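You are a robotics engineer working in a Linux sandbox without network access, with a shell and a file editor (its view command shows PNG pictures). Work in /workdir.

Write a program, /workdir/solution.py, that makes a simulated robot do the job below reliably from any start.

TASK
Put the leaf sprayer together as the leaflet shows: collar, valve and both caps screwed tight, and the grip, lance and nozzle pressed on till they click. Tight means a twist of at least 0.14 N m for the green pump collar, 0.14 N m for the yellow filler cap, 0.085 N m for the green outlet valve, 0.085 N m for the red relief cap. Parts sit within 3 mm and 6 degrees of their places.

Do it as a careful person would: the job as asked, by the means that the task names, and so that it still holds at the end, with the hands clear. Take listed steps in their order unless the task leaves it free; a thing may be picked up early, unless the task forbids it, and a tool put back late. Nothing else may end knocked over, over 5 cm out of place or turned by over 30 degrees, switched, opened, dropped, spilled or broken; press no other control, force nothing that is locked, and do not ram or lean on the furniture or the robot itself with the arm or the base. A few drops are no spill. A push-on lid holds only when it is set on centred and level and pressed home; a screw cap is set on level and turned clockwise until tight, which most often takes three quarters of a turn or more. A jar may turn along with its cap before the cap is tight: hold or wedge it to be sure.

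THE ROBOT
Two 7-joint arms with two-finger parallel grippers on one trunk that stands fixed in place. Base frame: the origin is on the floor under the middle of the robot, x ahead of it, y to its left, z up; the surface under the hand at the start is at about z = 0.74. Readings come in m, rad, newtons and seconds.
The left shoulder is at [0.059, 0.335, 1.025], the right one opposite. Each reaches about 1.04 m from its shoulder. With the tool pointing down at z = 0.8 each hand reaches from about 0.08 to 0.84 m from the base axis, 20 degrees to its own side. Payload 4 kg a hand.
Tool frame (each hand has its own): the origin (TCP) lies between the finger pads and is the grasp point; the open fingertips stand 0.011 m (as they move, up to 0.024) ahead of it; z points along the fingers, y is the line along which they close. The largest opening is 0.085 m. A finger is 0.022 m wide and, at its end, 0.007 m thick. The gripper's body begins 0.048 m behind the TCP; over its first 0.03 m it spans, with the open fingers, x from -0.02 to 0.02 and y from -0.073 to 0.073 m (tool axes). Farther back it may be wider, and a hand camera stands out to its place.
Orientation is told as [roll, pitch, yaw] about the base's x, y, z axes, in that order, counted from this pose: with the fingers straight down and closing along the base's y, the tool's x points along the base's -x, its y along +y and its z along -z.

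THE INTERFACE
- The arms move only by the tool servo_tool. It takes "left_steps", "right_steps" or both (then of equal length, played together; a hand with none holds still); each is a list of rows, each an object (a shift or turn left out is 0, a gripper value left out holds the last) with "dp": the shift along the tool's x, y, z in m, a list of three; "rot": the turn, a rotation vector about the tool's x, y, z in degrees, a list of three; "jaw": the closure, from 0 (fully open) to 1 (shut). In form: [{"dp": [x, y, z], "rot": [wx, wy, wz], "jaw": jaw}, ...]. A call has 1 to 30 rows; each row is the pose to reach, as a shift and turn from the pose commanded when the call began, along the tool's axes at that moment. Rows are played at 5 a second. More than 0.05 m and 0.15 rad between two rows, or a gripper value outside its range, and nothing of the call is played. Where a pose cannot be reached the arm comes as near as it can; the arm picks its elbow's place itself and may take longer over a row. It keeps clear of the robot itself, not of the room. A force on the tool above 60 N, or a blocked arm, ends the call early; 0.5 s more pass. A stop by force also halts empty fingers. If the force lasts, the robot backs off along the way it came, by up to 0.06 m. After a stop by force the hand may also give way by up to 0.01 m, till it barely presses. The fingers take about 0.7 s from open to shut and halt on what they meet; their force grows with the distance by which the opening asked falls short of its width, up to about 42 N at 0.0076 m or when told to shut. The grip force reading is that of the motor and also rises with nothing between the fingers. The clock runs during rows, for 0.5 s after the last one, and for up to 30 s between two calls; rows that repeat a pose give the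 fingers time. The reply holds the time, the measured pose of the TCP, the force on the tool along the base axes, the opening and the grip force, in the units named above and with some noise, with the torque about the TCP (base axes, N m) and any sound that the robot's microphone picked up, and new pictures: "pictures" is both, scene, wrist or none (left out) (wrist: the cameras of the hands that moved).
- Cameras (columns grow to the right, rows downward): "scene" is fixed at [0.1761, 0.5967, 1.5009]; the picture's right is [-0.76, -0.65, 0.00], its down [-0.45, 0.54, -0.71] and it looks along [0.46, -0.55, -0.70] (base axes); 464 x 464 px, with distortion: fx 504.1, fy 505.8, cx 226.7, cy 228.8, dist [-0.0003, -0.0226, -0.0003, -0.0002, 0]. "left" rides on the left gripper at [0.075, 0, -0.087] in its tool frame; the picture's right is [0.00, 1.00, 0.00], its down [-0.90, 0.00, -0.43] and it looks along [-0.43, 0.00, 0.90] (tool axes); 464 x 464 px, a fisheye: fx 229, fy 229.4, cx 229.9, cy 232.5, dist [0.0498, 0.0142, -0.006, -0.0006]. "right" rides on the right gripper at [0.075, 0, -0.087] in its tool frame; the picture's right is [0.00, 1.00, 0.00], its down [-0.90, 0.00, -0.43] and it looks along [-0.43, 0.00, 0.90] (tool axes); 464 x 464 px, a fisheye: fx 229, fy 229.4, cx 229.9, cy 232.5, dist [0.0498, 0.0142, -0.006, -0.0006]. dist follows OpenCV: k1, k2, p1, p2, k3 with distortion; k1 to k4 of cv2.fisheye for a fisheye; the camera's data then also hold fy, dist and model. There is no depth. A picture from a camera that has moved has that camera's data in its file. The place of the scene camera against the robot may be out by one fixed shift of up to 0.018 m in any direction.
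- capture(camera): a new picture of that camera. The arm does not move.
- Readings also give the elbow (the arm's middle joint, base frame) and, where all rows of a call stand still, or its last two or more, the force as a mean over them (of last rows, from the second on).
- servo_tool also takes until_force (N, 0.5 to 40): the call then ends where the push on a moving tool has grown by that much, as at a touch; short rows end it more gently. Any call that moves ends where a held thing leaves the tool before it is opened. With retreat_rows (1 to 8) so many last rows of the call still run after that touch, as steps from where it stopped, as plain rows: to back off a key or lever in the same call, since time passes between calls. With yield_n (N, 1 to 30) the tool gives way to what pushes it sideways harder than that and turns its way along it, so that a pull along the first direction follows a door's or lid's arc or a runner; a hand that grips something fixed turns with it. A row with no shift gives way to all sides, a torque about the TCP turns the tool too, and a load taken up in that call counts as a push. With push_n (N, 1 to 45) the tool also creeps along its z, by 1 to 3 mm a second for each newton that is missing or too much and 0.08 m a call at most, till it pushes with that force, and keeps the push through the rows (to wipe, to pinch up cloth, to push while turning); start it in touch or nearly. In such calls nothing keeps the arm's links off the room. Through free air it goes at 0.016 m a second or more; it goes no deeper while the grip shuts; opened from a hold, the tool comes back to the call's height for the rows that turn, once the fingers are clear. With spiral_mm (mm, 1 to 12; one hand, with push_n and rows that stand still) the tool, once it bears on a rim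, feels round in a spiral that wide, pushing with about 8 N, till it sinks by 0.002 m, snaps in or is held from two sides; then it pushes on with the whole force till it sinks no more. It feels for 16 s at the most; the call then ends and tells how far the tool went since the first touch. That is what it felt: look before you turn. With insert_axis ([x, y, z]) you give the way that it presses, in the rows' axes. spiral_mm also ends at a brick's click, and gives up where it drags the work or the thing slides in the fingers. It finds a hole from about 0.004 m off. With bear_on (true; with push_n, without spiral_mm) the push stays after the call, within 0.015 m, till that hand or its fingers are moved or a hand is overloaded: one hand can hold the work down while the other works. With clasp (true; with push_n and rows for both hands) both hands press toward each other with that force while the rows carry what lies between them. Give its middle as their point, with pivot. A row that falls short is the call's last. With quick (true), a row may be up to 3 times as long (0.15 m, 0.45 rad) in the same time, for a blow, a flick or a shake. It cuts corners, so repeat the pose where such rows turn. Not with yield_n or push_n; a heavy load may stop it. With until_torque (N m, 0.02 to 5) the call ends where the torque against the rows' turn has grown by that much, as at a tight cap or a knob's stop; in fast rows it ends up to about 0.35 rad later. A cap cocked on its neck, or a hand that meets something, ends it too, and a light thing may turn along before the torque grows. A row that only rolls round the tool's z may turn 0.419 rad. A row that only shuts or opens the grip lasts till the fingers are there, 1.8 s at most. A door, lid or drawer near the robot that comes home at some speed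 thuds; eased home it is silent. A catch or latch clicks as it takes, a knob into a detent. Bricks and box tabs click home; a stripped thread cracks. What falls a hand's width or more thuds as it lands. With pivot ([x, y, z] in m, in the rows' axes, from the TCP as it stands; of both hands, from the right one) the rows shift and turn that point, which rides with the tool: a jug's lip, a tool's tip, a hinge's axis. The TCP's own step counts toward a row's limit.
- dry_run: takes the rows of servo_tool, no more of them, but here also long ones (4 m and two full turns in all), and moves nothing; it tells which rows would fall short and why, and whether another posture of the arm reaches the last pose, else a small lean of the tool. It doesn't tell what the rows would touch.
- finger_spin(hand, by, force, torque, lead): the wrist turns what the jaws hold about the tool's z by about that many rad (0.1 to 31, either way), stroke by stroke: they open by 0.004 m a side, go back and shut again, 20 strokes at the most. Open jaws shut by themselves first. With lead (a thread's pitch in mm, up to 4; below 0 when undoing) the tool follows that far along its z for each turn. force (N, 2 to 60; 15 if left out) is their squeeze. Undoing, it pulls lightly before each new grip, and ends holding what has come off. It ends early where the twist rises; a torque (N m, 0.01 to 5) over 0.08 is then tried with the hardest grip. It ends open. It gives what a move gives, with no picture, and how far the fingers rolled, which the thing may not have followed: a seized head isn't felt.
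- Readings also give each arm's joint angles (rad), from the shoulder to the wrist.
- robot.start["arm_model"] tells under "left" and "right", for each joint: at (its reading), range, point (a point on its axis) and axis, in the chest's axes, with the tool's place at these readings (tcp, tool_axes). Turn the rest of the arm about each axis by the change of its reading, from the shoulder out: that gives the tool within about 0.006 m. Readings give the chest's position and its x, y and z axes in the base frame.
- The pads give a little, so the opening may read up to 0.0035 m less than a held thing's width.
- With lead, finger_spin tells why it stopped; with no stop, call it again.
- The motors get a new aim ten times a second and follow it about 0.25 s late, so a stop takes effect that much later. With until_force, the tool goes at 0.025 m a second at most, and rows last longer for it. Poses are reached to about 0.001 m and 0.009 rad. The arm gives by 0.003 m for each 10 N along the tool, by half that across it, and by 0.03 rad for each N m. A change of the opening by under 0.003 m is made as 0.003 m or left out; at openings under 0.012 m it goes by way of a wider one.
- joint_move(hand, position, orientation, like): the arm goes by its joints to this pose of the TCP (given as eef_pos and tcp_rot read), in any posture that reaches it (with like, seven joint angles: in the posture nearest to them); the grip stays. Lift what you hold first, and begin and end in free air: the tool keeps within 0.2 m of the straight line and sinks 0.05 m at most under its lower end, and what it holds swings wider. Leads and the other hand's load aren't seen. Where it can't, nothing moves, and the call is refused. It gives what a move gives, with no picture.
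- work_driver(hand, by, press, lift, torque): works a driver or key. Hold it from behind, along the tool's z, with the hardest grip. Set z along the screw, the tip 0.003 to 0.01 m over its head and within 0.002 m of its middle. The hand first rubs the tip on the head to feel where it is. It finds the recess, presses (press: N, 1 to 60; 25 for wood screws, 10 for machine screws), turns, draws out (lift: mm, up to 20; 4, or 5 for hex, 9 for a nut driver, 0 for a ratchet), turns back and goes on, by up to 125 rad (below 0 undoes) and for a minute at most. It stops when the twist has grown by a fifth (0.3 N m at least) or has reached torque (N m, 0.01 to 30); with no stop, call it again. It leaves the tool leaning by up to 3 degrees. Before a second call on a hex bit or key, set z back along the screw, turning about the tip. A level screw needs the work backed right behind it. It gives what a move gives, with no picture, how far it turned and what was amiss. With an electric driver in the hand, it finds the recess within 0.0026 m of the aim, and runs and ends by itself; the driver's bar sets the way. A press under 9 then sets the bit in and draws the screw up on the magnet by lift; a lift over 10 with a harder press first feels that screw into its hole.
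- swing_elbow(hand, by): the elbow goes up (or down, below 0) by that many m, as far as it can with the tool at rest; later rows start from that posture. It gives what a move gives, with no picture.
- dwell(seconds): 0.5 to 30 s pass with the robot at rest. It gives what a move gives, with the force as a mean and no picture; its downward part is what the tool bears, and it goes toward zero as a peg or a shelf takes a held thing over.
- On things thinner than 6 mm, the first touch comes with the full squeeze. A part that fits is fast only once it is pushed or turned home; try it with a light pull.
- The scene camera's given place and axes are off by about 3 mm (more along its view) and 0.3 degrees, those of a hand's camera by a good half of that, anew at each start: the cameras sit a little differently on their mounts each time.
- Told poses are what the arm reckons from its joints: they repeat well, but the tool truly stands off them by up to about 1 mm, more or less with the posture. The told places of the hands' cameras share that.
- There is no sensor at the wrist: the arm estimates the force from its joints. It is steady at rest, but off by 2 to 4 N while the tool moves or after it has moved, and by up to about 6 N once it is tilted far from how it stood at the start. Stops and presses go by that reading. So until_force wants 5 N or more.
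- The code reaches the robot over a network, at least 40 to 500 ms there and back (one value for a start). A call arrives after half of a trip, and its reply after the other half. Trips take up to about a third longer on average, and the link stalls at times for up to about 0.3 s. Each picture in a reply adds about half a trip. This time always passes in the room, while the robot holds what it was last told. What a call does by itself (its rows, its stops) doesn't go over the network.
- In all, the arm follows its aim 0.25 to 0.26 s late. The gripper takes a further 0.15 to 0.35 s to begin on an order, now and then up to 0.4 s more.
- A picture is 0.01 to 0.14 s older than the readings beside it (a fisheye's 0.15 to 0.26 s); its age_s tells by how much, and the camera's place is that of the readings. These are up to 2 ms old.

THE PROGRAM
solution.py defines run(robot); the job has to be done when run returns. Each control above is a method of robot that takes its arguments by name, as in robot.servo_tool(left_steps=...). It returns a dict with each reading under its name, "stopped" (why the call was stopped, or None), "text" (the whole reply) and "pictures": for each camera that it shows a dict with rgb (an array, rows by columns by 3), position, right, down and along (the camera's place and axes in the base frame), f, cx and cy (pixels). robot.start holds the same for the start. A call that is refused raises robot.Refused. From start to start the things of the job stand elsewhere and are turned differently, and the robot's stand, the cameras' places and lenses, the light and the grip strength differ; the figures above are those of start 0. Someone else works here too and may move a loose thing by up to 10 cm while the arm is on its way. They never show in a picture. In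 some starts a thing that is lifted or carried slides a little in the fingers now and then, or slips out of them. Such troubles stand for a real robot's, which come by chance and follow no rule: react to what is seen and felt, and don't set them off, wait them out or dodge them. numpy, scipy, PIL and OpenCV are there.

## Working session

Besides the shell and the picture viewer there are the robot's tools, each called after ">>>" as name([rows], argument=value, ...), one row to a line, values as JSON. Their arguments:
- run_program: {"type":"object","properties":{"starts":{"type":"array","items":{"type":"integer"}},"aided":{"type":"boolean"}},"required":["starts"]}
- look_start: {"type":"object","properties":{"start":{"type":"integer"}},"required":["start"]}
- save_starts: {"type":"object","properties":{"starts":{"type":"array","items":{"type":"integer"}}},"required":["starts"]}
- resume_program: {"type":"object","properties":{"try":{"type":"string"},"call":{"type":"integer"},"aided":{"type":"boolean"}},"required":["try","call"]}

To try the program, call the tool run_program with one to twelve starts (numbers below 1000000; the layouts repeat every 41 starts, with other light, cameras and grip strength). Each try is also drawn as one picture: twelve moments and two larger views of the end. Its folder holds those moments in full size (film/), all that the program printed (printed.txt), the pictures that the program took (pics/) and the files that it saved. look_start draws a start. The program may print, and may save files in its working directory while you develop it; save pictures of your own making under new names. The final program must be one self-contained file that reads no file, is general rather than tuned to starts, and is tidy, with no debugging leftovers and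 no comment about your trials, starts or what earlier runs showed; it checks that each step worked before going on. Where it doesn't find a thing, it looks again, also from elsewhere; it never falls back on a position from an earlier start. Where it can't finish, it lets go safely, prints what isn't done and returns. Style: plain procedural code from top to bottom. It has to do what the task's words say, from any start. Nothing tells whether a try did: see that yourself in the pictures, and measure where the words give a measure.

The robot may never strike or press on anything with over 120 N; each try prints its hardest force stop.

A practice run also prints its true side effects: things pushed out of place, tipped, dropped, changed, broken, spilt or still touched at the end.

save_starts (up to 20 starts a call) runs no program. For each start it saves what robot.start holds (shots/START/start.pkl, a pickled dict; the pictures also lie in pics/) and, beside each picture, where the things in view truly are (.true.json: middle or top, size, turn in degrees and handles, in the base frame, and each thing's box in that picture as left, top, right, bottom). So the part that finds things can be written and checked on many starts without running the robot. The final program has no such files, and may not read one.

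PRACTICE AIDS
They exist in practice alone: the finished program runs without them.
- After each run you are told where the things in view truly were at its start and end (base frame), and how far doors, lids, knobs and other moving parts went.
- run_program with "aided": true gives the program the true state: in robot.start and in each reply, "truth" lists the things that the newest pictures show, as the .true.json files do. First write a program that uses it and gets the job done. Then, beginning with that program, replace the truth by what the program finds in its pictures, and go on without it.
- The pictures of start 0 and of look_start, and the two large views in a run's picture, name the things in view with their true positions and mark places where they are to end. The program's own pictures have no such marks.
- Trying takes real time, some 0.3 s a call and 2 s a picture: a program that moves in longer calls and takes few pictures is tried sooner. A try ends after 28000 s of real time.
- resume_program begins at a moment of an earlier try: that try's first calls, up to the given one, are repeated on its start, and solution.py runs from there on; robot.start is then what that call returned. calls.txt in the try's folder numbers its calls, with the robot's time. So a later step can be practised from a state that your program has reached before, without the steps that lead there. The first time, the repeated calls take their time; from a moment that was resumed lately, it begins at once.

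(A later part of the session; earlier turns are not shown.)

```bash
cd /workdir && cat src/b_geom.py src/c_world.py
```

```text
# ---------------------------------------------------------------- geometry

def unit(v):
    return v / np.sqrt(np.square(v).sum(-1, keepdims=True) + 1e-24)


def pose(p=(0, 0, 0), R=np.eye(3)):
    T = np.eye(4)
    T[:3, :3], T[:3, 3] = R, p
    return T


def turn(axis, degrees):
    """A pose that turns about an axis through the origin."""
    return pose(R=cv2.Rodrigues(np.radians(np.multiply(axis, degrees)))[0])


def inverse(T):
    return pose(-T[:3, 3] @ T[:3, :3], T[:3, :3].T)


def carry(T, points):
    return np.asarray(points, float) @ T[:3, :3].T + T[:3, 3]


def shifted(T, by):
    return pose(T[:3, 3] + by, T[:3, :3])


def nudged(T, step):
    """T shifted by step[:3] (mm) and turned about its own origin by step[3:] (degrees)."""
    return pose(T[:3, 3] + step[:3], turn(step[3:6], 1)[:3, :3] @ T[:3, :3])


def swung(T, point, degrees):
    """T turned about the upright line through the point."""
    return pose(point) @ turn(Z, degrees) @ pose(-point) @ T


def angle(a, b):
    return np.degrees(np.arccos(np.clip(np.dot(a, b), -1, 1)))


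def gap(A, B):
    """Distance (mm) and angle (degrees) between two poses."""
    return np.linalg.norm(A[:3, 3] - B[:3, 3]), angle(1, (np.sum(A[:3, :3] * B[:3, :3]) - 1) / 2)


def heading(v):
    return np.degrees(np.arctan2(v[1], v[0]))


def wrapped(degrees):
    return (degrees + 180) % 360 - 180


def line(A, B, step=40, bend=8):
    """Poses on the straight way from A to B, without A."""
    far, bent = gap(A, B)
    n = int(max(far / step, bent / bend)) + 1
    whole = np.r_[B[:3, 3] - A[:3, 3], Rotation.from_matrix(B[:3, :3] @ A[:3, :3].T).as_rotvec(degrees=True)]
    return [nudged(A, whole * k / n) for k in range(1, n + 1)]


# A solid is a row: its pose (3 x 4), its three half sizes, and 1 for a cylinder or 0 for a box.

def box(x0, x1, y0, y1, z0, z1, cylinder=0):
    low, high = np.array([x0, y0, z0], float), np.array([x1, y1, z1], float)
    return np.r_[pose((low + high) / 2)[:3].ravel(), abs(high - low) / 2, cylinder]


def cylinder(r, z0, z1, x=0, y=0):
    return box(x - r, x + r, y - r, y + r, z0, z1, 1)


def placed(T, solids):
    solids = np.array(solids, float).reshape(-1, 16)
    frames = T[:3, :3] @ solids[:, :12].reshape(-1, 3, 4)
    frames[:, :, 3] += T[:3, 3]
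    return np.c_[frames.reshape(-1, 12), solids[:, 12:]]


def within(solids, points):
    """The points in the frame of each solid."""
    frames = solids[:, :12].reshape(-1, 3, 4)
    return (points - frames[:, None, :, 3]) @ frames[:, :, :3]


def distances(solids, points):
    """Signed distance from each solid to each point."""
    p = abs(within(solids, points))
    curved = solids[:, 15] > 0
    p[curved, :, 0] = np.hypot(p[curved, :, 0], p[curved, :, 1])
    p[curved, :, 1] = 0
    p -= solids[:, None, 12:15]
    return np.linalg.norm(np.maximum(p, 0), axis=2) + np.minimum(p.max(2), 0)


def clearance(solids, points, enough=25):
    """The least distance between the solids and the points, counted up to enough."""
    groups = np.resize(points, (len(points) // 24 + 1, 24, 3))
    centres = groups.mean(1)
    near = distances(solids, centres) < np.sqrt(np.square(groups - centres[:, None]).sum(2).max(1)) + enough
    return min(enough, distances(solids[near.any(1)], groups[near.any(0)].reshape(-1, 3)).min()) if near.any() else enough


def hidden(solids, eye, points, grow=0.0):
    """Which of the points lie behind a solid as seen from the eye."""
    if len(solids) > 8 and len(points):
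        centre = points.mean(0)
        spread = np.linalg.norm(points - centre, axis=1).max()
        along = np.linspace(eye, centre, 16)
        room = np.linspace(0, spread, 16) + np.linalg.norm(centre - eye) / 30 + abs(grow) * 2
        solids = solids[(distances(solids, along) < room).any(1)]
    o = within(solids, eye[None])
    d = within(solids, points) - o + 1e-9
    half = solids[:, None, 12:15] + grow
    a, b = (-half - o) / d, (half - o) / d
    a, b = np.minimum(a, b).T, np.maximum(a, b).T
    enter, leave = np.maximum(np.maximum(a[0], a[1]), a[2]).T, np.minimum(np.minimum(b[0], b[1]), b[2]).T
    dd = d[..., 0] ** 2 + d[..., 1] ** 2
    middle = -(o[..., 0] * d[..., 0] + o[..., 1] * d[..., 1]) / dd
    spread = middle ** 2 - (o[..., 0] ** 2 + o[..., 1] ** 2 - half[..., 0] ** 2) / dd
    spread = np.where(solids[:, 15:] > 0, np.sqrt(np.maximum(spread, 0)), np.inf)
    enter, leave = np.maximum(enter, middle - spread), np.minimum(leave, middle + spread)
    return ((enter < leave) & (enter < 1) & (leave > 0)).any(0)


def skin(solids, spacing, grow=0):
    """Points that cover the surface of the solids."""
    points = []
    for s in solids:
        axes = [np.linspace(-h, h, int(2 * h / spacing) + 2) for h in s[12:15] + grow]
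        p = np.stack(np.meshgrid(*axes), -1).reshape(-1, 3)
        p = p[(abs(p) > s[12:15] + grow - 1e-6).any(1)]
        if s[15]:
            p[:, :2] = unit(p[:, :2]) * abs(p[:, :2]).max(1, keepdims=True)
        points.append(carry(s[:12].reshape(3, 4), p))
    return np.vstack(points)


# ---------------------------------------------------------------- the hand and the arm

def tip(width):
    """How far the fingertips stand ahead of the TCP at this opening."""
    return np.sqrt(57.5 ** 2 - (width / 2 - 5.5) ** 2) - 33


def link(y0, z0, y1, z1, half_thickness, half_width):
    length = np.hypot(y1 - y0, z1 - z0)
    T = pose((0, y0, z0)) @ turn(X, np.degrees(np.arctan2(y0 - y1, z1 - z0)))
    return placed(T, box(-half_width, half_width, -half_thickness, half_thickness, -3, length + 3))[0]


@functools.lru_cache(None)
def hand_shape(width, spare=4):
    """The hand at this opening in its tool frame: the solids, and points on their skin, with room to spare at the body."""
    y, z = width / 2, tip(width)
    finger = [box(-11, 11, y, y + 7.5, z - 38, z), box(-8, 8, y + 7, y + 13.5, z - 38, z - 6)]
    links = [link(y + 9, z - 34, y + 25, z - 50, 6, 13), link(y + 25, z - 50, 59 + width / 20, -64 - width / 4, 6, 13),
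             link(y + 7, z - 45, 13, -77, 5, 19), link(59 + width / 20, -64 - width / 4, 30, -84, 6, 13)]
    finger, links = [np.vstack([s, placed(turn(Z, 180), s)]) for s in (finger, links)]
    body = np.array([box(-20, 20, -22, 22, -70, -48), box(-32, 32, -40, 40, -100, -66), cylinder(40, -160, -96),
                     cylinder(46, -330, -160), box(-58, -30, -19, 19, -123, -83), box(35, 84, -46, 46, -166, -128)])
    camera = np.array([box(60, 97, -18, 18, -118, -81)])
    points = [skin(finger, 5), skin(links, 9, spare / 4), skin(body[:1], 9), skin(body[1:], 15, spare), skin(camera, 10, spare)]
    return np.vstack([finger, links, body]), np.vstack(points)


def mirrored(hand, T):
    """The right arm is the mirror image of the left one."""
    return T * np.outer([1, -1, 1, 1], [1, -1, 1, 1]) if hand == "right" else T


def wrist(T):
    return T[:3, 3] - WRIST_TO_TCP * T[:3, 2]


def posture(hand, T, like=None, beyond=0):
    """Joint angles, elbow up, that put the tool at T, or None. With like: the nearest ones, whatever the limits.

    The limits leave some room in reserve; beyond tells what share of it may be used.
    """
    T = mirrored(hand, T)
    w = wrist(T) - SHOULDER
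    far = np.linalg.norm(w)
    from_body = min(np.hypot(*wrist(T)[:2]), np.hypot(w[0], w[1] + 2 * SHOULDER[1]))  # the trunk and the other shoulder
    if like is None and not (290 - 10 * beyond < far < REACH + 12 * beyond and from_body > 195 - 15 * beyond):
        return None
    q1 = -np.arctan2(w[1], w[0])
    q4 = np.arccos(np.clip((far ** 2 - UPPER_ARM ** 2 - FOREARM ** 2) / (2 * UPPER_ARM * FOREARM), -1, 1))
    q2 = np.arccos(w[2] / far) - np.arctan2(FOREARM * np.sin(q4), UPPER_ARM + FOREARM * np.cos(q4))
    c, s, cp, sp = np.cos(q1), np.sin(q1), np.cos(q2 + q4), np.sin(q2 + q4)
    M = np.array([[cp * c, -cp * s, -sp], [s, c, 0], [sp * c, -sp * s, cp]]) @ T[:3, :3]
    found = []
    for bend in (1, -1):
        q5, q7 = np.arctan2(bend * M[1, 2], bend * M[0, 2]), np.arctan2(-bend * M[2, 1], bend * M[2, 0])
        q = np.array([q1, q2, 0, q4, q5, bend * np.arccos(np.clip(M[2, 2], -1, 1)), q7])
        if like is not None:
            found.append(q + 2 * np.pi * np.round((like - q) / (2 * np.pi)))
        elif (abs(q) < JOINT_LIMITS + 0.12 * beyond).all():
            return q
    return min(found, key=lambda q: abs(q - like).sum(), default=None)


def tool_pose(hand, q):
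    q = np.degrees(q)
    T = pose(SHOULDER) @ turn(Z, -q[0]) @ turn(Y, q[1]) @ pose(UPPER_ARM * Z) @ turn(Z, q[2]) @ turn(Y, q[3])
    return mirrored(hand, T @ pose(FOREARM * Z) @ turn(Z, q[4]) @ turn(Y, q[5]) @ turn(Z, q[6] + 180) @ pose(WRIST_TO_TCP * Z))


# ---------------------------------------------------------------- what stands on the table

def height(name):
    return PARTS[name]["sections"][-1][1]


def middle(name, T):
    return carry(T, height(name) / 2 * Z)


def spun_like(name, T, like):
    """The pose T of a part; a round one is turned about its axis to be as near as it can to the pose like."""
    return T if name == "nozzle" else T @ turn(Z, heading(T[:3, :3].T @ like[:3, 0]))


def turned_pieces(name):
    """The frame, the section and the colour of each turned piece of a part."""
    pieces = [(np.eye(4), s, colour or "plain") for s, colour in zip(PARTS[name]["sections"], PARTS[name]["colours"])]
    return pieces + [(pose(SPOUT_HEIGHT * Z) @ turn(Y, 90), s, "orange") for s in SPOUT if name == "nozzle"]


@functools.lru_cache(None)
def part_solids(name):
    if name == "seal":
        return np.vstack([placed(turn(Z, a), box(17.5, 21.3, -3, 3, 0, 8)) for a in range(0, 360, 15)])
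    return np.vstack([placed(frame, cylinder((s[2] + s[-1]) / 2, s[0], s[1])) for frame, s, _ in turned_pieces(name)])


def part_hull(name):
    """The solids of a part that a hand keeps clear of. The valve's button may point any way."""
    return np.vstack([part_solids(name), cylinder(*BUTTON) if name == "valve" else NOTHING])


@functools.lru_cache(None)
def part_skin(name):
    return skin(part_solids(name), 6)


def tank_solids(skip=None):
    """The tank with all that is on it so far, in its own frame."""
    solids = [box(-60, 60, -100, 100, 0, TANK_HEIGHT), box(-8, 8, -152, -100, 24, 88)]
    solids += [cylinder(r, z0, z1, *neck) for neck, sections in NECKS.items() for z0, z1, r in sections]
    return np.vstack(solids + [placed(T, part_hull(name)) for name, T in state.mounted.items() if name != skip])


def stands(skip=None):
    return placed(state.board, [cylinder(r, -8, h, x, y) for name, (x, y, r, h) in STANDS.items() if name != skip])


def leaflet():
    return placed(state.board @ pose((178, 0, -9)) @ turn(Y, 28), box(0, 60, 25, 495, -20, 315))


def screens(name):
    """What may hide this part from a camera: the leaflet, the stands, the tank and the other parts."""
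    others = [placed(T, part_hull(n)) for n, T in state.loose.items() if n != name]
    return np.vstack([leaflet(), stands(), placed(state.tank, tank_solids(name))] + others)


def slab(top):
    """A solid that covers the whole table up to this height."""
    return box(200, 1200, -1200, 1200, 600, top)


def floors():
    return np.vstack([slab(TABLE_TOP), placed(state.board, box(-150, 150, -400, 400, -20, 0))])


def obstacles(skip=None):
    """All that the hands keep clear of. Till the tank is found, that is the whole space where it may stand."""
    if state.tank is None:
        return np.array([slab(TABLE_TOP), box(400, 900, -600, 600, 600, TABLE_TOP + 140), box(770, 1100, -100, 600, 600, 1020)])
    return np.vstack([floors(), screens(skip)])


def floor_under(point):
    """The height of the table, the board or the tank's top at this place."""
    if (abs(carry(inverse(state.tank), point)[:2]) < [60, 100]).all():
        return BOARD_TOP + TANK_HEIGHT
    return BOARD_TOP if (abs(carry(inverse(state.board), point)[:2]) < [150, 400]).all() else TABLE_TOP


def floors_near(point, radius=12):
    return [floor_under(point + radius * d) for d in (X, -X, Y, -Y)]


def on_neck(name, z):
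    """The pose in the tank's frame of a part that stands on its neck at this height."""
    return pose((*PARTS[name]["neck"], z)) @ turn(Z, 180)
```

```bash
cd /workdir && cat src/d_motion.py src/g_look.py
```

```text
# ---------------------------------------------------------------- moving

class Trouble(Exception):
    """A step did not go as planned."""


def attempt(step, *arguments):
    """Runs a step, and tells whether it went through."""
    try:
        step(*arguments)
    except Trouble as trouble:
        print("Trouble:", trouble)
        return False
    return True


def order(control, **arguments):
    try:
        state.reading = getattr(state.robot, control)(**arguments)
    except state.robot.Refused as refusal:
        raise Trouble("the robot refused a move (%s)" % refusal)
    state.clicked |= any(sound in str(state.reading.get("heard")) for sound in ("click", "snap"))
    return state.reading


def measured(hand):
    R = Rotation.from_euler("xyz", state.reading[hand + "_tcp_rot"]).as_matrix()
    return pose(np.multiply(state.reading[hand + "_eef_pos"], 1000), R) @ DOWNWARD


def joints(hand):
    return np.array(state.reading[hand + "_joint angles"], float)


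def opening(hand):
    return 1000 * state.reading[hand + "_grip_width"]


def force(hand):
    return np.array(state.reading.get(hand + "_mean force", state.reading[hand + "_wrist_force"]), float)


def other(hand):
    return HANDS[hand == "left"]


def jaw(width):
    return float(np.clip(1 - width / FULL_OPENING, 0, 1))


def set_jaws(hand, width):
    order("servo_tool", **{hand + "_steps": [{"jaw": jaw(width)}]})
    return opening(hand)


def play(hand, poses, width=None, **options):
    """Plays the poses as rows and keeps track of the commanded pose. False if the rows were stopped."""
    while poses:
        start, rows = state.aim[hand], []
        for T in poses[:30]:
            D = inverse(start) @ T
            rot = Rotation.from_matrix(D[:3, :3]).as_rotvec(degrees=True)
            rows.append({"dp": (D[:3, 3] / 1000).tolist(), "rot": rot.tolist()})
            if width is not None:
                rows[-1]["jaw"] = jaw(width)
            if np.linalg.norm(rot) > 150:
                break
        played, poses = poses[:len(rows)], poses[len(rows):]
        reply = order("servo_tool", **{hand + "_steps": rows}, **options)
        state.aim[hand] = played[-1]
        if reply["stopped"]:
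            here = measured(hand)
            way = [T for A, B in zip([start] + played, played) for T in line(A, B, 0.3, 0.3)]
            on_the_way = "row's line" in reply["text"]
            state.aim[hand] = min(way, key=lambda T: np.hypot(*gap(T, here))) if on_the_way else here
            return False
    return True


def settle(hand):
    """With the tool in free air, its measured pose tells what the commanded one is. True if they agreed."""
    here = measured(hand)
    far, bent = gap(here, state.aim[hand])
    state.aim[hand] = here if far > 1.5 or bent > 1.2 else line(state.aim[hand], here, far / 2.5 + 1e-6, 360)[0]
    return far < 3 and bent < 2


def through(hand, goals, step):
    return [T for A, B in zip((state.aim[hand], *goals), goals) for T in line(A, B, step)]


def glide(hand, *goals, width=None, step=25):
    """Moves through free air along straight lines."""
    way = through(hand, goals, step)
    arrived = play(hand, way + way[-1:], width)
    return settle(hand) and arrived


def feel(hand, *goals, step=4.5, newtons=7):
    """Moves slowly through the goals and stops at a touch. Gives how far short of the last one the tool stands."""
    play(hand, through(hand, goals, step), until_force=newtons)
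    return gap(measured(hand), goals[-1])[0]


def pushing(hand, T, newtons):
    """The pose to command so that the tool, held at T, pushes straight down with this force: the arm gives."""
    push = -newtons * Z
    step = np.r_[0.15 * (push + T[:3, 2] * (T[:3, 2] @ push)), 0, 0, 0]
    elbow = np.multiply(state.reading[hand + "_elbow"], 1000)
    for joint in (mirrored(hand, pose(SHOULDER))[:3, 3], elbow, wrist(T)):
        give = np.cross(T[:3, 3] - joint, push) / JOINT_STIFFNESS
        step += np.r_[np.cross(give, T[:3, 3] - joint), np.degrees(give)]
    return nudged(T, step)


def load(hand, width=None):
    """Points that cover the hand and what it holds, in the tool's frame."""
    points = hand_shape(round(opening(hand) if width is None else width))[1]
    if state.held.get(hand):
        name, T = state.held[hand]
        points = np.vstack([points, carry(T, part_skin(name))])
    return points


def hand_solids(hand):
    return placed(measured(hand), hand_shape(round(opening(hand)))[0])


def outward(hand, point):
    """The level direction from the shoulder to the point."""
    return unit((point - mirrored(hand, pose(SHOULDER))[:3, 3]) * [1, 1, 0])


def raised(hand, T, points, level, lean):
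    """T leant outward and lifted until the points are above the level, where the arm is neither stretched nor upright."""
    T = nudged(T, np.r_[0, 0, 0, lean * np.cross(outward(hand, T[:3, 3]), Z)])
    T = mirrored(hand, shifted(T, max(0, level - carry(T, points)[:, 2].min()) * Z))
    w = wrist(T) - SHOULDER
    out = np.hypot(w[0], w[1])
    nearest = 0.22 * UPPER_ARM + np.sqrt(max(FOREARM ** 2 - (0.975 * UPPER_ARM - w[2]) ** 2, 0))
    farthest = np.sqrt(max((REACH - 1) ** 2 - w[2] ** 2, 0))
    return mirrored(hand, shifted(T, (np.clip(out, nearest, farthest) - out) * unit(w * [1, 1, 0])))


def swing(hand, A, B, qa, qb):
    """The tool's poses while the joints go evenly from qa to qb."""
    n = int(abs(qb - qa).max() / 0.02) + 2
    off = A[:3, 3] - tool_pose(hand, qa)[:3, 3]
    fine = [shifted(tool_pose(hand, qa + (qb - qa) * k / n), off * (1 - k / n)) for k in range(1, n)] + [B]
    way, last = [], A
    for T, following in zip(fine, fine[1:]):
        far, bent = gap(last, following)
        if far > 42 or bent > 7.8:
            way, last = way + line(last, T, 45, 8.2), T
    return way + line(last, B, 45, 8.2)


def is_free(start, way, points, solids, margin):
    """Whether the way keeps the margin, or at least as much room as there is at its ends."""
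    margin = min([margin] + [clearance(solids, carry(T, points)) - 1 for T in (start, way[-1])])
    fine = (T for A, B in zip([start] + way, way) for T in line(A, B, 15, 5))
    return all(clearance(solids, carry(T, points), max(margin, 0)) >= margin for T in fine)


def route(hand, goal, q_goal, points, by_joints):
    """A free way to the goal: the poses up, across and down, and the joint angles at the end of the way across."""
    start, solids = state.aim[hand], np.vstack([obstacles(), hand_solids(other(hand))])
    q_start, direct = posture(hand, start, joints(hand)), line(start, goal)
    near = gap(start, goal)[0] < 110 and abs(q_goal - q_start).max() < 0.6
    if near and not by_joints and is_free(start, direct, points, solids, 8):
        return [], direct, [], q_goal
    blanket, margin = np.vstack([solids, slab(TABLE_TOP + (150 if by_joints else 100))]), 50 if by_joints else 18
    for lean, level in itertools.product((0, 14), TABLE_TOP + np.array([125, 160, 200, 240, 290, 340])):
        A, B = raised(hand, start, points, level, lean), raised(hand, goal, points, level, lean)
        qa, qb = posture(hand, A, q_start), posture(hand, B, q_goal)
        up, across, down = line(start, A), swing(hand, A, B, qa, qb), line(B, goal)
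        fine = (T for P, Q in zip([A] + across, across) for T in line(P, Q, 20, 5))
        if (is_free(start, up, points, solids, 10) and is_free(B, down, points, solids, 10)
                and all(clearance(blanket, carry(T, points), 60) > margin for T in fine)):
            return up, across, down, qb
    raise Trouble("no free way for the %s hand" % hand)


def drive(hand, goal, width, by_joints):
    """Follows a free way to the goal, by the joints where the arm has to change its posture. True if it is there then."""
    q = posture(hand, goal)
    q = posture(hand, goal, beyond=1) if q is None else q
    if q is None:
        raise Trouble("the %s hand does not reach its place" % hand)
    by_joints = by_joints or q[5] * joints(hand)[5] < 0 or joints(hand)[1] < 0
    up, across, down, q = route(hand, goal, q, np.vstack([load(hand), load(hand, width)]), by_joints)
    if by_joints:
        unhindered = play(hand, up)
        if unhindered:
            rpy = Rotation.from_matrix((across[-1] @ DOWNWARD)[:3, :3]).as_euler("xyz")
            order("joint_move", hand=hand, position=(across[-1][:3, 3] / 1000).tolist(), orientation=rpy.tolist(),
                  like=q.tolist())
            state.aim[hand] = across[-1]
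            unhindered = not state.reading["stopped"] and play(hand, down + [goal], width)
    else:
        way = up + across + down
        way = [T for before, T in zip([state.aim[hand]] + way, way) if max(gap(before, T)) > 0.01]
        unhindered = play(hand, way + [goal], width)
    there = settle(hand)
    if not unhindered:
        raise Trouble("the %s hand was stopped on its way" % hand)
    return there


def travel(hand, goal, width=None):
    """Takes the hand to the goal after the other hand has made room. A goal that it fails at is shunned after that."""
    if state.at_work == other(hand):
        park(other(hand))
    state.at_work = hand
    state.shunned[hand].append(wrist(goal))
    if not (drive(hand, goal, width, False) or drive(hand, goal, width, True)):
        raise Trouble("the %s hand does not get to its place" % hand)
    state.shunned[hand].pop()
    if abs(joints(hand)[2]) > 0.9 and joints(hand)[1] > 0.45:
        order("swing_elbow", hand=hand, by=0.3)
        settle(hand)


def park(hand):
    state.at_work = hand
    for yaw in sorted((90, 180, 250), key=lambda a: abs(wrapped(a - heading(-mirrored(hand, state.aim[hand])[:3, 0])))):
        goal = mirrored(hand, pose((480, 560, 1000)) @ turn(Z, yaw) @ DOWNWARD)
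        if posture(hand, goal) is not None:
            travel(hand, goal)
            break
    state.at_work = None


def reachable(hand, poses, beyond=0):
    """The posture at the first of the poses, if the arm gets from there to the others too."""
    found = []
    for T in poses:
        found.append(posture(hand, T, beyond=beyond))
        shunned = any(np.linalg.norm(wrist(T) - place) < 35 for place in state.shunned[hand])
        if shunned or found[-1] is None or abs(found[-1] - found[0]).max() > 0.9:
            return None
    return found[0]


def effort(hand, q, before=None):
    """A price for a posture: for its distance from the one before, a nearly straight wrist and a stretched elbow."""
    before = joints(hand) if before is None else before
    return (0.35 * abs(q - before).max() + 1.5 * (q[5] * before[5] < 0) + 12 * max(0, 0.5 - abs(q[5]))
            + 4 * max(0, 0.7 - q[3]) + 10 * max(0, 0.3 - q[1]) + 2 * max(0, abs(q[6]) - 2.5))


def viewpoint(target, distance, hands, unlike, slope):
    """The hand and tool pose from which the target is best seen.

    If possible that is not from the places in unlike, and at least slope degrees away from straight above.
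    """
    solids, choices = obstacles(), []
    blockers = solids[distances(solids, target[None])[:, 0] > 12]
    for hand in hands:
        hinge = np.cross(outward(hand, target), Z)
        for lean in range(0, 60, 12):
            for yaw in range(0, 360, 20):
                T = pose(target) @ turn(hinge, lean) @ turn(Z, yaw) @ DOWNWARD @ pose((-18, 0, -distance))
                q = reachable(hand, [T])
                if q is not None:
                    sight = unit(carry(T, CAMERA) - target)
                    alike = sum(max(0, 32 - angle(sight, unit(eye - target))) for eye in unlike)
                    change = 2.5 * (state.at_work == other(hand))
                    steep = max(0, slope - angle(sight, Z))
                    choices.append((lean / 20 + effort(hand, q) + (alike + steep) / 6 + change, hand, T))
    best = None
    for price, hand, T in sorted(choices, key=lambda c: c[0]):
        if best and price >= best[0]:
            break
        if clearance(solids, carry(T, load(hand))) > 14:
            price += 8 * hidden(blockers, carry(T, CAMERA), target + 12 * np.array([X, -X, Y, -Y])).mean()
            if not best or price < best[0]:
                best = price, hand, T
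    return best and best[1:]


# ---------------------------------------------------------------- looking round

def photograph(hand):
    return developed(hand, state.robot.capture(camera=hand)["pictures"][hand])


def view(target, distance, hands=HANDS, unlike=(), slope=0):
    """Takes a hand to where it sees the target, if possible not as in the pictures unlike. Gives a list of pictures."""
    choice = viewpoint(np.array(target, float), distance, hands, [camera(p)[:3, 3] for p in unlike], slope)
    if not choice:
        return []
    travel(*choice)
    return [photograph(choice[0])]


def carried():
    """The solids of what the hands hold."""
    return np.vstack([NOTHING] + [placed(measured(h) @ H, part_solids(name)) for h, (name, H) in state.held.items()])


def track_tank(picture, guesses=()):
    """Updates the tank's pose from a picture that shows it about where it was, or at one of the guesses. False if not.

    A view from the side tells the distance badly, so it serves only to check that the tank has stood still.
    """
    things, held = assembly(), carried()
    starts = [shifted(T, (BOARD_TOP - T[2, 3]) * Z) for T in (state.tank, *guesses)]
    fits = [fit(things, T, [picture], held, [6, 6, 0.7, 0.1, 0.1, 4], reaches=(10, 6, 3, 2, 1.5)) for T in starts]
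    score, T = max(((support(things, T, [picture], held), T) for T in fits), key=lambda f: f[0])
    if angle(camera(picture)[:3, 2], -Z) > 45 and not guesses:
        T = fit(things, starts[0], [picture], held, [0.2, 0.2, 0.7, 0.05, 0.05, 0.2], reaches=(3, 2, 1.5))
        if support(things, T, [picture], held) < score - 0.15:
            return False
    if score > 0.45:
        state.tank = pose(T[:3, 3]) @ turn(Z, heading(T[:3, 0]))
    return score > 0.45


def find_tank(hands=HANDS):
    """Looks for the tank from high above, from one place after the other. Gives the last picture."""
    pictures = []
    for target in ((600, -50), (560, -200), (560, 150), (700, -100), (480, 0)):
        pictures += view((*target, BOARD_TOP + TANK_HEIGHT), 200, hands, pictures)
        T = search_tank(pictures) if pictures else None
        if T is not None:
            state.tank = T
            return pictures[-1]
    raise Trouble("the tank is not to be seen")


def calibrate(hand):
    """Looks at the tank from three sides to learn the camera's white and its true place on the hand."""
    pictures = []
    for _ in range(3):
        pictures += view(carry(state.tank, 115 * Z), 55, [hand], pictures)
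        if pictures and not track_tank(pictures[-1]):
            raise Trouble("the tank is not where it was")
    if len(pictures) > 1:
        balance_white(pictures)
        state.tank = fit(assembly(), shifted(state.tank, (BOARD_TOP - state.tank[2, 3]) * Z), pictures, NOTHING,
                         [6, 6, 0.5, 0.05, 0.05, 4], reaches=(6, 4, 3, 2, 1.5, 1.5), calibrate=True)
    return pictures


def survey():
    """Finds the tank, the board under it and the loose parts."""
    first = [developed(hand, state.reading["pictures"][hand]) for hand in HANDS]
    for picture in first:
        state.white[picture.hand] = np.float32([1.04, 1, 0.93]) * np.percentile(picture.rgb[..., 0], 97)
    state.tank = search_tank(first)
    if state.tank is None:
        find_tank()
    state.board = state.tank
    state.at_work = "left"
    for hand, side in (("right", -1), ("left", 1)):
        for _ in range(3):
            try:
                state.album += calibrate(hand)
                break
            except Trouble:
                find_tank()
        if gap(state.board, state.tank)[0] < 12:
            state.board = state.tank
        for x, y in ((130, 90), (70, 330), (-130, 330), (-150, 90)):
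            state.album += view(carry(state.board, (x, side * y, 0)), 210, [hand])
    search_parts(list(PARTS), state.album)


def spot(name, place, distance):
    """Looks at a place, not as in the last picture, and searches the last pictures for a part. True if it is found."""
    pictures = view((*place[:2], floor_under(place)), distance, unlike=state.album[-1:])
    state.album += pictures
    if pictures:
        track_tank(pictures[0])
    search_parts([name], state.album[-3:])
    return name in state.loose


def search_round(name, near):
    """Looks for a part in ever wider circles round a place. True if it is found, and seen again from elsewhere."""
    state.loose.pop(name, None)
    state.album, state.lost[name] = [], near
    places = [near] * 2 + [carry(state.board, (x, y, 0)) for x in (-150, 110, -300) for y in (-330, -110, 110, 330)]
    for place in sorted(places, key=lambda p: np.linalg.norm(p - near)):
        if spot(name, place, 190) and spot(name, middle(name, state.loose.pop(name)), 130):
            return True
    state.misses[name] = []
    return False


def look_closely(name, picture):
    """Measures a loose part anew in a picture from nearby. False if it is not about where it was."""
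    T, things, blockers = state.loose[name], {name: np.eye(4)}, screens(name)
    earlier = [p for p in best_views(name, T, state.album, 3) if support(things, T, [p], blockers) > 0.4]
    state.album.append(picture)
    T = measure(name, T, [picture] + earlier)[1]
    T = fit(things, T, [picture], blockers, [1.5, 1.5, 0.1, 0.3, 0.3, 3], pose(middle(name, T)), (3, 2, 1.5))
    if support(things, T, [picture], blockers) + overlap(name, T, picture, blockers) / 2 < 0.58:
        return False
    state.loose[name] = spun_like(name, T, state.loose[name])
    return True


def look_in_hand(hand, picture, margin):
    """Measures how the part sits in the fingers. That it has slid far has to fit the picture better by the margin."""
    name, H = state.held[hand]
    tool, things, swivel = measured(hand), {name: np.eye(4)}, 0.1 if name == "ball" else 1
    level = unit(np.cross(tool[:3, 1], Z))
    contact = pose(carry(tool, (tip(opening(hand)) - 6) * Z), np.c_[level, tool[:3, 1], np.cross(level, tool[:3, 1])])
    near = fit(things, tool @ H, [picture], NOTHING, [0.3, 0.5, 1, 0.3 * swivel, 0.3 * swivel, swivel], contact, (3, 2, 1.5))
    far = fit(things, tool @ H, [picture], NOTHING, [3, 1, 4, swivel, 9 * swivel, 3 * swivel], contact,
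              (16, 12, 9, 6, 4, 3, 2, 1.5))
    away = unit(middle(name, near) - camera(picture)[:3, 3])
    scores = [max(support(things, shifted(T, by * away), [picture], NOTHING, False) for by in (0, 2)) for T in (near, far)]
    state.held[hand] = name, spun_like(name, inverse(tool) @ (far if scores[1] > scores[0] + margin else near), H)


def relocate_tank(hands=HANDS):
    """Looks at the tank from above where it was, and searches for it if it is not there. Gives a picture of it."""
    pictures = view(carry(state.tank, 115 * Z), 110, hands)
    return pictures[0] if pictures and track_tank(pictures[0]) else find_tank(hands)


def look_at_rod(pictures):
    """The plunger leans in the barrel till the collar is on: measures which way. False if it is not there."""
    things, foot = {"plunger": np.eye(4)}, state.tank @ on_neck("plunger", PARTS["plunger"]["rest"]) @ pose(5 * Z)
    blockers = placed(state.tank, tank_solids("plunger"))
    leans = [(way, lean) for lean in (0.5, 2, 3.5, 5, 6.5, 8) for way in np.linspace(0, 360, int(4 * lean), endpoint=False)]
    poses = [foot @ turn(Z, way) @ turn(Y, lean) @ pose(-5 * Z) for way, lean in leans]
    poses = sorted(poses, key=lambda T: -support(things, T, pictures, blockers))[:5]
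    poses = [fit(things, T, pictures, blockers, [0.4, 0.4, 1, 2, 2, 0.1], foot, (3, 2, 1.5)) for T in poses]
    score, T = max(((support(things, T, pictures, blockers), T) for T in poses), key=lambda f: f[0])
    state.mounted["plunger"] = inverse(state.tank) @ T
    return score > 0.33


def look_at_seat(name, pictures):
    """Whether the pictures show a part sitting on its neck, level and low enough."""
    things, blockers = {name: np.eye(4)}, placed(state.tank, tank_solids(name))
    seat = state.tank @ state.mounted[name]
    T = fit(things, seat, pictures, blockers, [0.5, 0.5, 4, 1.5, 1.5, 10], seat @ pose(height(name) / 2 * Z))
    return support(things, T, pictures, blockers) > 0.38 and -7 < T[2, 3] - seat[2, 3] < 4.5 and angle(T[:3, 2], Z) < 12
```

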